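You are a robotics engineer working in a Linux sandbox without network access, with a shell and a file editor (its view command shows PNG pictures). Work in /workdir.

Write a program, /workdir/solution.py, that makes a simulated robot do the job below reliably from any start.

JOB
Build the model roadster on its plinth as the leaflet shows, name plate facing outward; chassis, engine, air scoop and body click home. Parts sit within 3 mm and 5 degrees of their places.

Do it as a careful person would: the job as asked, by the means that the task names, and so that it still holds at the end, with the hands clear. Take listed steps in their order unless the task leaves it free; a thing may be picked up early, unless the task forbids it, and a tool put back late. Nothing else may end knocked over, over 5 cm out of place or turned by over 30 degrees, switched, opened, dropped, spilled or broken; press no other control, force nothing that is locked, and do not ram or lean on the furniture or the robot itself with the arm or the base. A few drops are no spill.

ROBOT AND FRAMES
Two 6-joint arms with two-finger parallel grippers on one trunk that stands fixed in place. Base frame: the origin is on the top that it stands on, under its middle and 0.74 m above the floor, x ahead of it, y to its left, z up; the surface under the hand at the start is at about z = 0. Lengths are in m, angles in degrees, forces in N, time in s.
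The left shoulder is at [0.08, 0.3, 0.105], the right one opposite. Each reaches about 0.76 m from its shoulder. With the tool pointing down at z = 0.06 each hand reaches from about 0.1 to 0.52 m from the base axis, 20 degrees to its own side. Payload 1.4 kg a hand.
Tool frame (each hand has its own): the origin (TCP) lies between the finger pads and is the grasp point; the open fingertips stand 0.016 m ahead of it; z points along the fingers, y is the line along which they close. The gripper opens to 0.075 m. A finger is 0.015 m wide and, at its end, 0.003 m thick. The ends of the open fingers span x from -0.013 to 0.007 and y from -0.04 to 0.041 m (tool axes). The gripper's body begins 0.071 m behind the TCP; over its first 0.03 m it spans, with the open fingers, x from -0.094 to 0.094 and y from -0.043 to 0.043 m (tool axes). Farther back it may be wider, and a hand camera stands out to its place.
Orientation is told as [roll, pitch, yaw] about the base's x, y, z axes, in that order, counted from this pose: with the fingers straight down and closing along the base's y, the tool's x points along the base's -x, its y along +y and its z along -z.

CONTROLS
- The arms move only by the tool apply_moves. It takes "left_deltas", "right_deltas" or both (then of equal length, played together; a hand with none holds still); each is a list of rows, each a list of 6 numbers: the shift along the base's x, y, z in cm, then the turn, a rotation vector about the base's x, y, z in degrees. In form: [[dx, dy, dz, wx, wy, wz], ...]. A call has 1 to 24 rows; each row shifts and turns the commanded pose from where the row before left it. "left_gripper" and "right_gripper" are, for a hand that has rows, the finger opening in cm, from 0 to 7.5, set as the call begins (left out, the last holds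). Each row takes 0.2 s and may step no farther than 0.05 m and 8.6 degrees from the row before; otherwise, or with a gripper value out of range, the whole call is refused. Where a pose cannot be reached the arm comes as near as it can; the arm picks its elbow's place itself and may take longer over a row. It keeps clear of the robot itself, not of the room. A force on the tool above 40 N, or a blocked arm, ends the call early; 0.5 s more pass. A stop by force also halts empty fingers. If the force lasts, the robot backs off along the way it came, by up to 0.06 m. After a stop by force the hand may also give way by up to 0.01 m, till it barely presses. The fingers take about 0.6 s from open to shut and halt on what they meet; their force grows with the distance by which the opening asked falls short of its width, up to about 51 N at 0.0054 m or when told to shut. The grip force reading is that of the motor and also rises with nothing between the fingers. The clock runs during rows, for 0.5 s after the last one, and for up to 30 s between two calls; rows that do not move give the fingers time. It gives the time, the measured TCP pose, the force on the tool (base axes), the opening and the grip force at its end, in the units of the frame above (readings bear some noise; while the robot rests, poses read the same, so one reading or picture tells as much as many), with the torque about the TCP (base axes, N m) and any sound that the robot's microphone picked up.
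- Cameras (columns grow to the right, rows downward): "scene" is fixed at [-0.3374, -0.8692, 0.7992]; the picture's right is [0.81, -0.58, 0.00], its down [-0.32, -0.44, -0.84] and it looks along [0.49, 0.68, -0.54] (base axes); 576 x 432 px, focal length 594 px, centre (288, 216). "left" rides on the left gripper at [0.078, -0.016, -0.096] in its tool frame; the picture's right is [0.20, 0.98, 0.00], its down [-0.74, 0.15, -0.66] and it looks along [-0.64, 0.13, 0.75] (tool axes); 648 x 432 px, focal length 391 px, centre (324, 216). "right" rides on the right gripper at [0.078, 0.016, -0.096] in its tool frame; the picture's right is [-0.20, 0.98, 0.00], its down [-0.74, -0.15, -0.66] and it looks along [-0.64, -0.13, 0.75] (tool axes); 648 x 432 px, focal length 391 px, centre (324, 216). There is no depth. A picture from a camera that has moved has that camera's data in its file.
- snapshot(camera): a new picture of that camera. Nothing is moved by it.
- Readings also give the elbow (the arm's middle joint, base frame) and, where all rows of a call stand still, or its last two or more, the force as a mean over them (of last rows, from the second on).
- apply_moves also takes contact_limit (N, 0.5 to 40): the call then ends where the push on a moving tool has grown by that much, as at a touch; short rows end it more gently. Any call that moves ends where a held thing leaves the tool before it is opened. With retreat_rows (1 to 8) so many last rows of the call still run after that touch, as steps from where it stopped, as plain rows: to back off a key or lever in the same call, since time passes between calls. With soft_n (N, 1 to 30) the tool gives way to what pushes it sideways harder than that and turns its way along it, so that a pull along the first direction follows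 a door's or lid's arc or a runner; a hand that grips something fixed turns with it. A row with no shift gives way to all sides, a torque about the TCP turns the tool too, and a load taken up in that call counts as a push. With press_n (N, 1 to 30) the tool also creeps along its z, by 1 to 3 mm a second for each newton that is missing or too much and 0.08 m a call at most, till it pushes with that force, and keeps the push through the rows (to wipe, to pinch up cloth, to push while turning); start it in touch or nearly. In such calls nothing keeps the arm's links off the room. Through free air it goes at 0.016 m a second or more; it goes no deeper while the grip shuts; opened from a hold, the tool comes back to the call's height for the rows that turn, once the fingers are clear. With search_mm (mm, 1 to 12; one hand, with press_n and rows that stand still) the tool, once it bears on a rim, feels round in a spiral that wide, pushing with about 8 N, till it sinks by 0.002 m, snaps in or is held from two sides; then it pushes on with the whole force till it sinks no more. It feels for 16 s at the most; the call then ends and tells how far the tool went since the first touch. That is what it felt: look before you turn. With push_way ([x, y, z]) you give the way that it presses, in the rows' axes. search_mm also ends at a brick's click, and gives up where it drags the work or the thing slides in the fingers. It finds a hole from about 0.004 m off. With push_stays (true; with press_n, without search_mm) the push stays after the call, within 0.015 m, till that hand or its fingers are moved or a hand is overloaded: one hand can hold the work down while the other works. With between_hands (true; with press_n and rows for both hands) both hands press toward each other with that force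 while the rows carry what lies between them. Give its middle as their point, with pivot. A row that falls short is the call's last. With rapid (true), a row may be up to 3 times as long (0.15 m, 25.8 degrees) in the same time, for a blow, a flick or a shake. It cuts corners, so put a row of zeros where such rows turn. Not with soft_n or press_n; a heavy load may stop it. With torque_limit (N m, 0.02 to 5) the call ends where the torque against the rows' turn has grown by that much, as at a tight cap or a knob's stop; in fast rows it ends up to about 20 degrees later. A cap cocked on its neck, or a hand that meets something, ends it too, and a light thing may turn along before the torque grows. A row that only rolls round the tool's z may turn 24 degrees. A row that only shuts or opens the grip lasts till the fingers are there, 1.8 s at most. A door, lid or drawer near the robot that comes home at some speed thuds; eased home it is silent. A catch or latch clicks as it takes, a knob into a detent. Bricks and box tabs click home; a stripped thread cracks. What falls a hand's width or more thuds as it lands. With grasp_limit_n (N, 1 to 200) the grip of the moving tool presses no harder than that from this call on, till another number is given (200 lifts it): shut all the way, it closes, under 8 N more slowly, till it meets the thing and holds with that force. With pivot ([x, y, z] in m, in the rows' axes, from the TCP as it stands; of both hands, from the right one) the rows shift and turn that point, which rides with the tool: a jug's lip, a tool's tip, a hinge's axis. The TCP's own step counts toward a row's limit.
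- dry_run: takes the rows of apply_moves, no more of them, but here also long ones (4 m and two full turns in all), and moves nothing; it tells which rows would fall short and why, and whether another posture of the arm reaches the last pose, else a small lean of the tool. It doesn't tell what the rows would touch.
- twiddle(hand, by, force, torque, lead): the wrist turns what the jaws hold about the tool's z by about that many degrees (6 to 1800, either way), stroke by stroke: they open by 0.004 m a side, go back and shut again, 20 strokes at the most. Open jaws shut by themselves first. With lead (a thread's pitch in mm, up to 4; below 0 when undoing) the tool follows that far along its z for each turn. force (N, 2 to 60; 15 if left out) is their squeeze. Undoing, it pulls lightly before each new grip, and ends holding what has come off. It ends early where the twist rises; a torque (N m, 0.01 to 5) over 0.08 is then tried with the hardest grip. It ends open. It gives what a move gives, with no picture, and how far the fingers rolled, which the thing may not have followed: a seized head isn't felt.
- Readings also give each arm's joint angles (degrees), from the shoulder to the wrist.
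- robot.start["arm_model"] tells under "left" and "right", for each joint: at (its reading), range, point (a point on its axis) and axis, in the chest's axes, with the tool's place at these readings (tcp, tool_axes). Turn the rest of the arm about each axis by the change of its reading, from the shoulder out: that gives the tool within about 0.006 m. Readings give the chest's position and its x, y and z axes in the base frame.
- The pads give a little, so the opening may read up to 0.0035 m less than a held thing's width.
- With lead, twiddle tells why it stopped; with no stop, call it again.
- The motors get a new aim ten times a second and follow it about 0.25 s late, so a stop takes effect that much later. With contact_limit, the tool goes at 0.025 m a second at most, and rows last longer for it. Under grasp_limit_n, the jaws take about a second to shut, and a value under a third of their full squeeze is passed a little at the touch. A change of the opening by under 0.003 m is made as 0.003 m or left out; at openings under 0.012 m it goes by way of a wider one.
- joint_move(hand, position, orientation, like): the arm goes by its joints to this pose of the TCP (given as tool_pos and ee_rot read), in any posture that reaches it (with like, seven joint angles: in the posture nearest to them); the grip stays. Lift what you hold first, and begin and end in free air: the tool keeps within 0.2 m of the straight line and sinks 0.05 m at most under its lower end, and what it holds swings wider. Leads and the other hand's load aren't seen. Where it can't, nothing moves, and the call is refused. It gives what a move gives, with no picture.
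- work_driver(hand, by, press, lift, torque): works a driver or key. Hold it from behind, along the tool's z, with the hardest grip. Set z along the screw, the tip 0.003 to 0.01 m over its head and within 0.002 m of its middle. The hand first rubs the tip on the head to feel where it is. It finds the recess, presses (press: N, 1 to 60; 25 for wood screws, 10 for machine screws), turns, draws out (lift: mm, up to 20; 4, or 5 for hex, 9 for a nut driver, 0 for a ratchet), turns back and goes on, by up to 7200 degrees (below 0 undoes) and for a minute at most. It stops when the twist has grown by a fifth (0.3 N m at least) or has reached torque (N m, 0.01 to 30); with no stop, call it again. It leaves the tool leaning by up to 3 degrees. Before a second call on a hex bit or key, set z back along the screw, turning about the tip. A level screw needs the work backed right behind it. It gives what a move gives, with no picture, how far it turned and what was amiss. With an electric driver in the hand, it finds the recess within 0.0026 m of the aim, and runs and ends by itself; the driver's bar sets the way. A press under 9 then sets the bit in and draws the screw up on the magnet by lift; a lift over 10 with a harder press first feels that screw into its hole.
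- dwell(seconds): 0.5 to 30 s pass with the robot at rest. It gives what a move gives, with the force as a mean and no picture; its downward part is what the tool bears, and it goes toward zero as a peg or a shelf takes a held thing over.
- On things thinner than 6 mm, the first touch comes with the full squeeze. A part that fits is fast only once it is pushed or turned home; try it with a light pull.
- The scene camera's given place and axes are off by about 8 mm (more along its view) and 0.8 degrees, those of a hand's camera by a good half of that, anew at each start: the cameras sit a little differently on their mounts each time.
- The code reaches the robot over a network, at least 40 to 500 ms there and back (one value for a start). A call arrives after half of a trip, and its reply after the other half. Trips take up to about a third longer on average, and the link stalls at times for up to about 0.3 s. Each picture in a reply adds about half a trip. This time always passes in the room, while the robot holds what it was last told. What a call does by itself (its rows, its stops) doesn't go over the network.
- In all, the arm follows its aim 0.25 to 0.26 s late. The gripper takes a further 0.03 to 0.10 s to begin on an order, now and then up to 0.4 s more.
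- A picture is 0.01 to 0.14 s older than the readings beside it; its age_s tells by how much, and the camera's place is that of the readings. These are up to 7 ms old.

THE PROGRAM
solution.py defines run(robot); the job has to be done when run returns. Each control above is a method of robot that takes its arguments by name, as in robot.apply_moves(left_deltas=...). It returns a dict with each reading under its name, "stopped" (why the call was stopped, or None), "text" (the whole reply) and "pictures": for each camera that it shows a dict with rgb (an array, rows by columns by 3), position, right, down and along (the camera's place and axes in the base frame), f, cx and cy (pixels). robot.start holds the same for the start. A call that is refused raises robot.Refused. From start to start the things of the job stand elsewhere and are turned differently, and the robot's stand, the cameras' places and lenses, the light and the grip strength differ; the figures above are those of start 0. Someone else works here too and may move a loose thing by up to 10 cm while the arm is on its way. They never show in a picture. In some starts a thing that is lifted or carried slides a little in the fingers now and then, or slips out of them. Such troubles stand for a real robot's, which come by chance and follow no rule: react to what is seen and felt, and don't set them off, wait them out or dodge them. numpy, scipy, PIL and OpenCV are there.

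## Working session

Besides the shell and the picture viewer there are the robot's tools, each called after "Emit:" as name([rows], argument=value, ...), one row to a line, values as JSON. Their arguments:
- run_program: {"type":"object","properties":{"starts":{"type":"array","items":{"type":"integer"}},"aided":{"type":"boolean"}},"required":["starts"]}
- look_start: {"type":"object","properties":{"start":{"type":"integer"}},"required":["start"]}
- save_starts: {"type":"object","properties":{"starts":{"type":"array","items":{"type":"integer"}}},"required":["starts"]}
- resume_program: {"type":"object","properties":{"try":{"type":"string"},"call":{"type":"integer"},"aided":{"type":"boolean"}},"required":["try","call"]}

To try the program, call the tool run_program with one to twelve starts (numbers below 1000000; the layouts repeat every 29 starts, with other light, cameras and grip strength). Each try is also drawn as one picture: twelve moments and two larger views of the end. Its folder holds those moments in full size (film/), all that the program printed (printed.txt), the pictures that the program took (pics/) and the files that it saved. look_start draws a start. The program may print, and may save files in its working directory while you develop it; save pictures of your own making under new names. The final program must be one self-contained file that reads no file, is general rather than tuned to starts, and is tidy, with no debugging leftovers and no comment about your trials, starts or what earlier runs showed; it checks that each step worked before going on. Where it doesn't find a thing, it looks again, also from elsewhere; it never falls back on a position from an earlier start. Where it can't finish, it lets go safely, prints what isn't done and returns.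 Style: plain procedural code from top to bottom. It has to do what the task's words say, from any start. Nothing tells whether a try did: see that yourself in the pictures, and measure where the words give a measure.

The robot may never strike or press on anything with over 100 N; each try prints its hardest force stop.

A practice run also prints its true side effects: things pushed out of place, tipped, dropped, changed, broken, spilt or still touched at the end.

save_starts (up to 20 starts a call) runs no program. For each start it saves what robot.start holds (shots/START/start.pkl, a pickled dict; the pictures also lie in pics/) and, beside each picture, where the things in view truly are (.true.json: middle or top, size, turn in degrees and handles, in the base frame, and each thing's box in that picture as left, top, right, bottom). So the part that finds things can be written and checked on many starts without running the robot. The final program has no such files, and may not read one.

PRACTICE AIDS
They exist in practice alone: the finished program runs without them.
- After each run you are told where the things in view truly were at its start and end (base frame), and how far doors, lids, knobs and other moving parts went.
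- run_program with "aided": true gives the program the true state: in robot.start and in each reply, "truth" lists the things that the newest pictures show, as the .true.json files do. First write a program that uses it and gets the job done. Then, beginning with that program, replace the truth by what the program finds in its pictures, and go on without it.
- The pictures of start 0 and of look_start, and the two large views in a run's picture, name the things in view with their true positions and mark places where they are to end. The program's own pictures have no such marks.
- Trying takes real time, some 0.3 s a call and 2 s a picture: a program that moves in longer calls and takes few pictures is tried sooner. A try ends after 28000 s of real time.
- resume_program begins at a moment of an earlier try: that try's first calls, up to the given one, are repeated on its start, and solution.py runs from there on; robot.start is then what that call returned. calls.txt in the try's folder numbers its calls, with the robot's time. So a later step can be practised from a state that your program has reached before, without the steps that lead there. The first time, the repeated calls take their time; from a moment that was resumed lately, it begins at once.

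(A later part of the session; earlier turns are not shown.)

View /tmp/a.jpg

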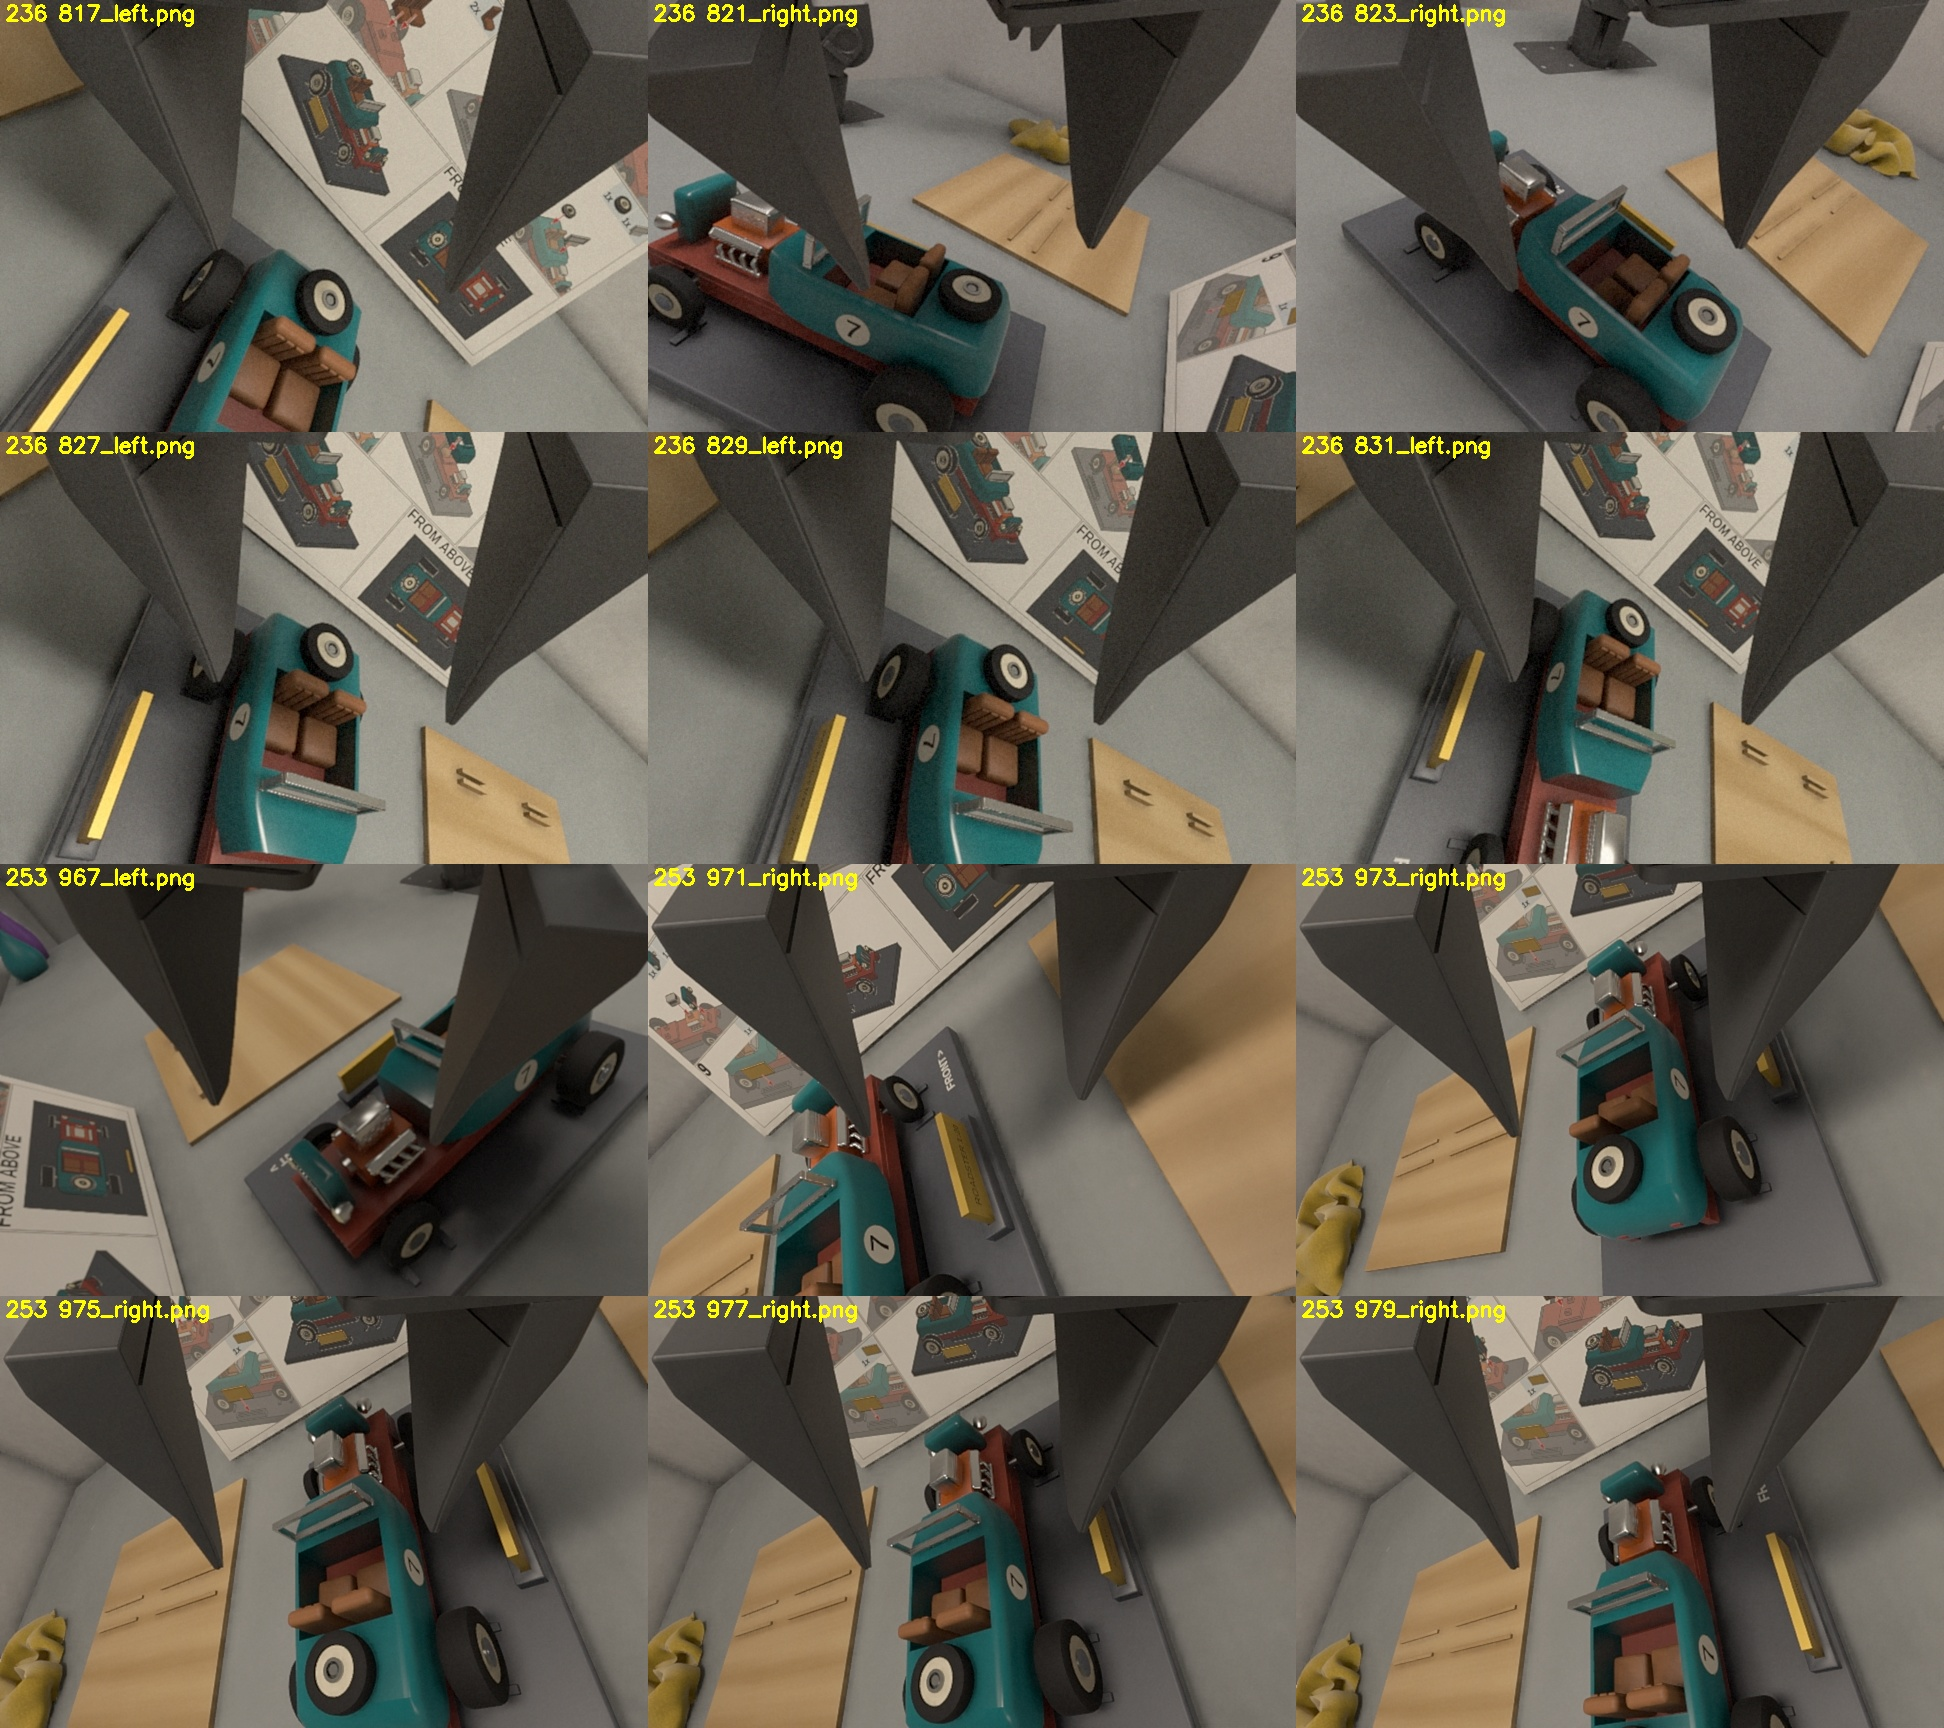

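View /tmp/m1.jpg

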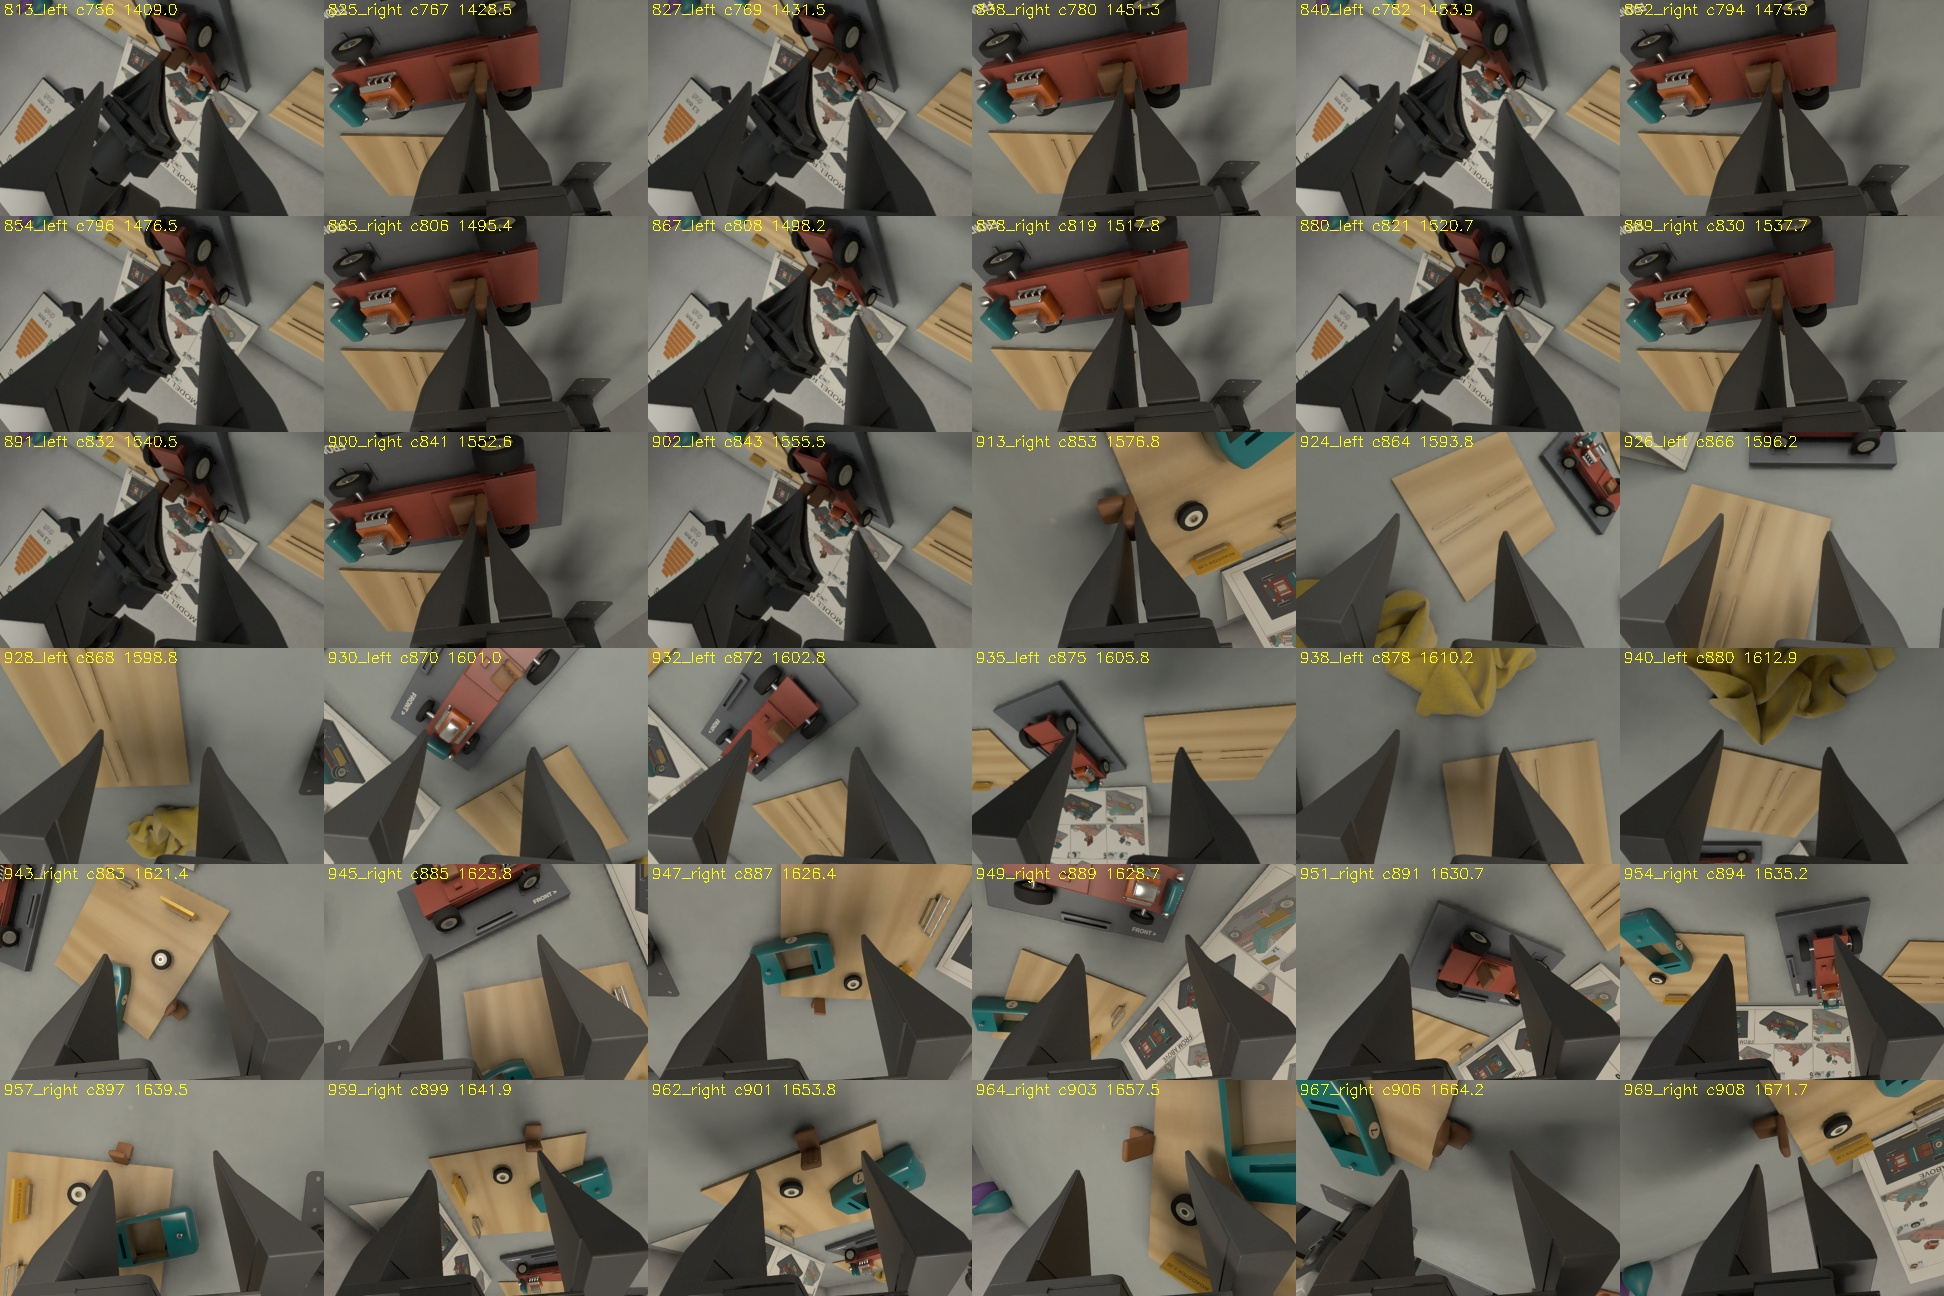

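View /tmp/m2.jpg

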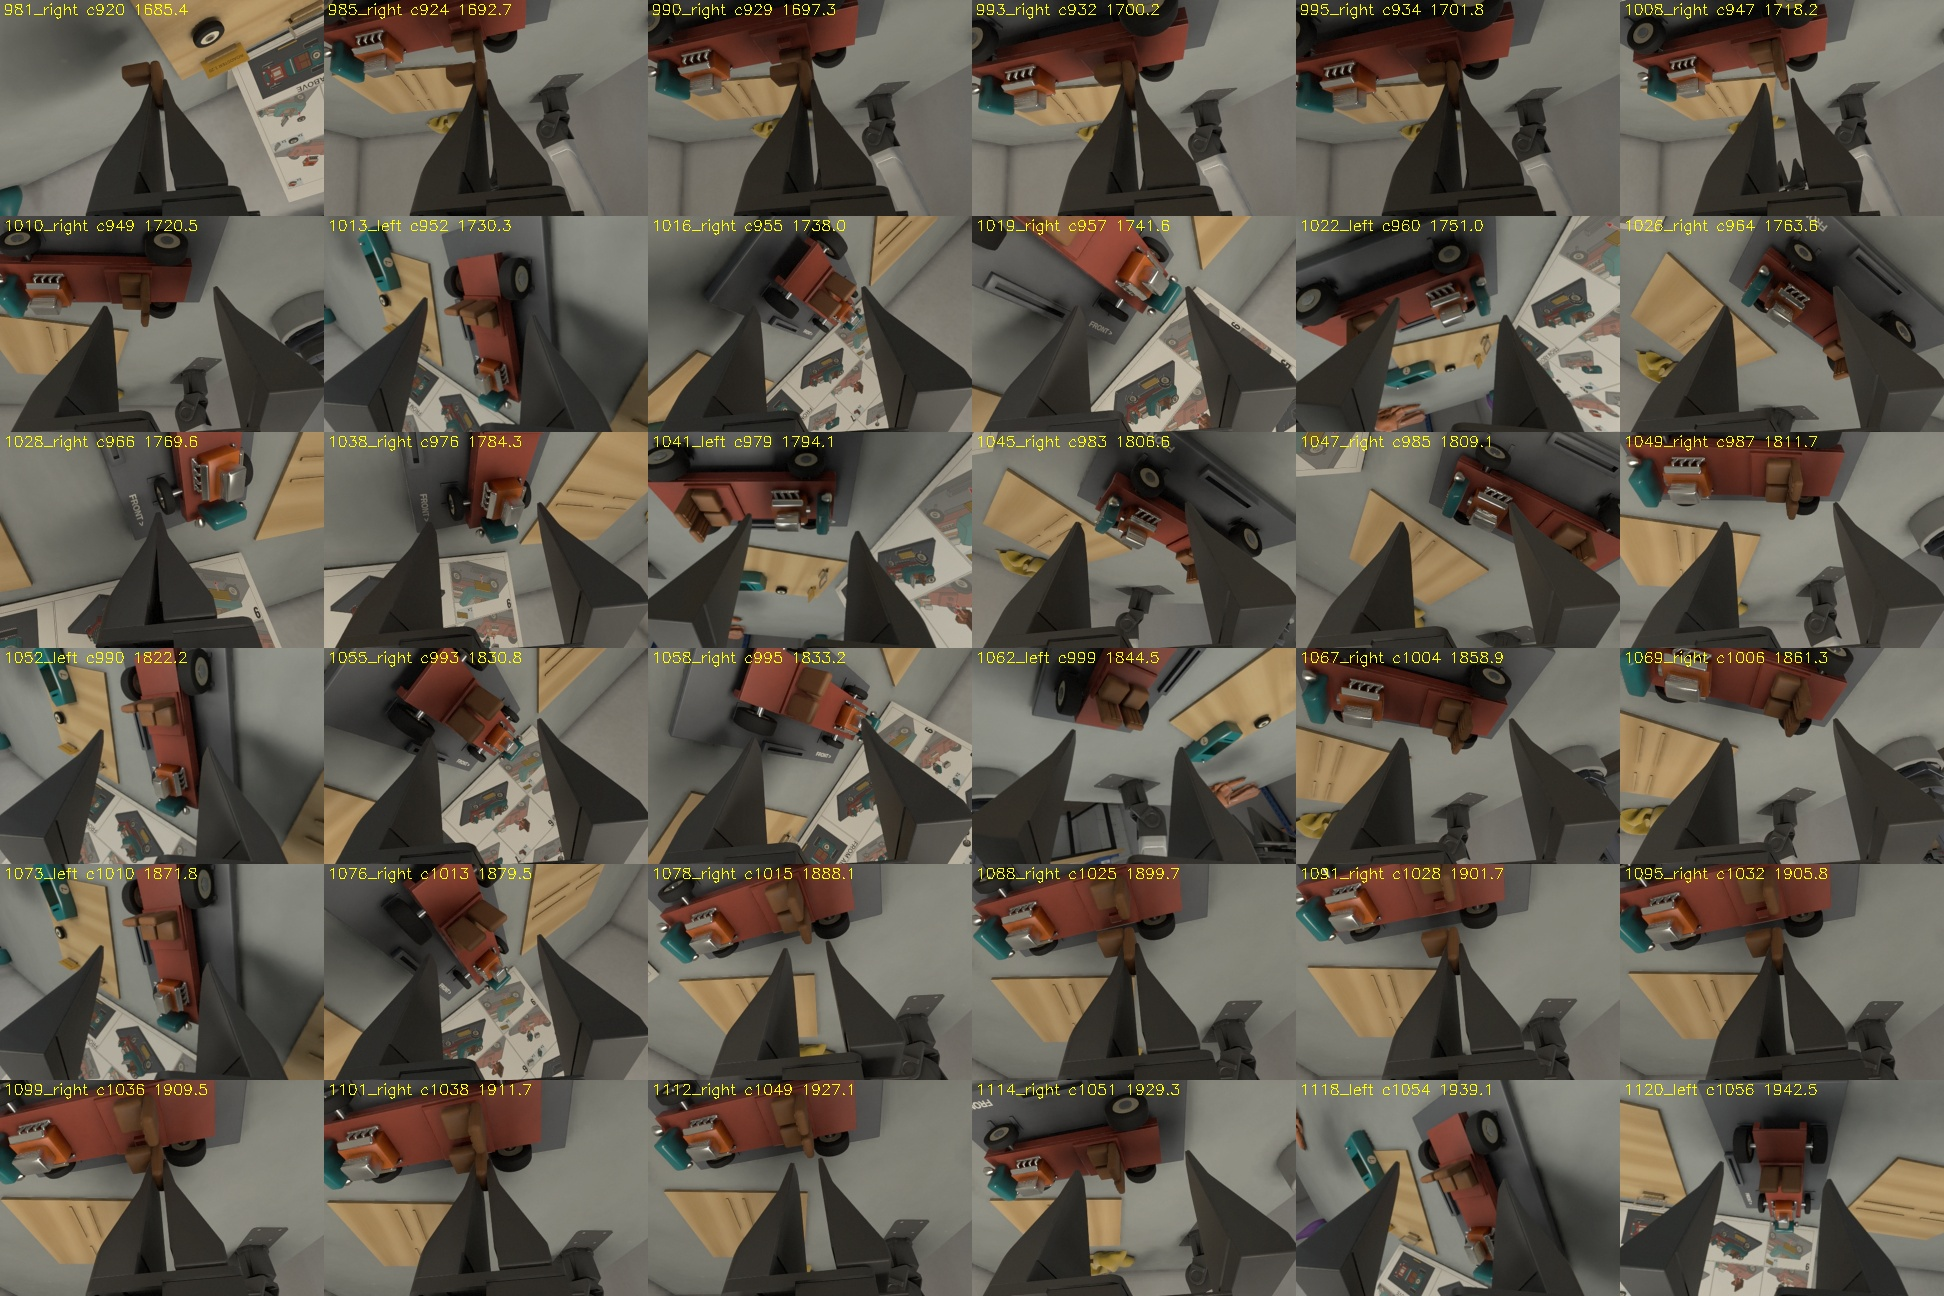

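```bash
cd /workdir && md5sum solution.py runs/046_start257/solution.py && grep -n "open(\|pickle\|truth\|note(\|print(\|^import\|^from" solution.py
```

```text
3c43fc346d8eac743837809012d29ced  solution.py
3c43fc346d8eac743837809012d29ced  runs/046_start257/solution.py
8:import cv2
9:import numpy as np
10:from scipy.linalg import block_diag
11:from scipy.sparse.csgraph import dijkstra
12:from scipy.spatial import ConvexHull
13:from scipy.spatial.distance import cdist
14:from scipy.spatial.transform import Rotation
2360:        print("Nothing done: the plinth and the parts boards were not found.")
2367:    print("Not done: " + ", ".join(left) if left else "The roadster is built.")
```

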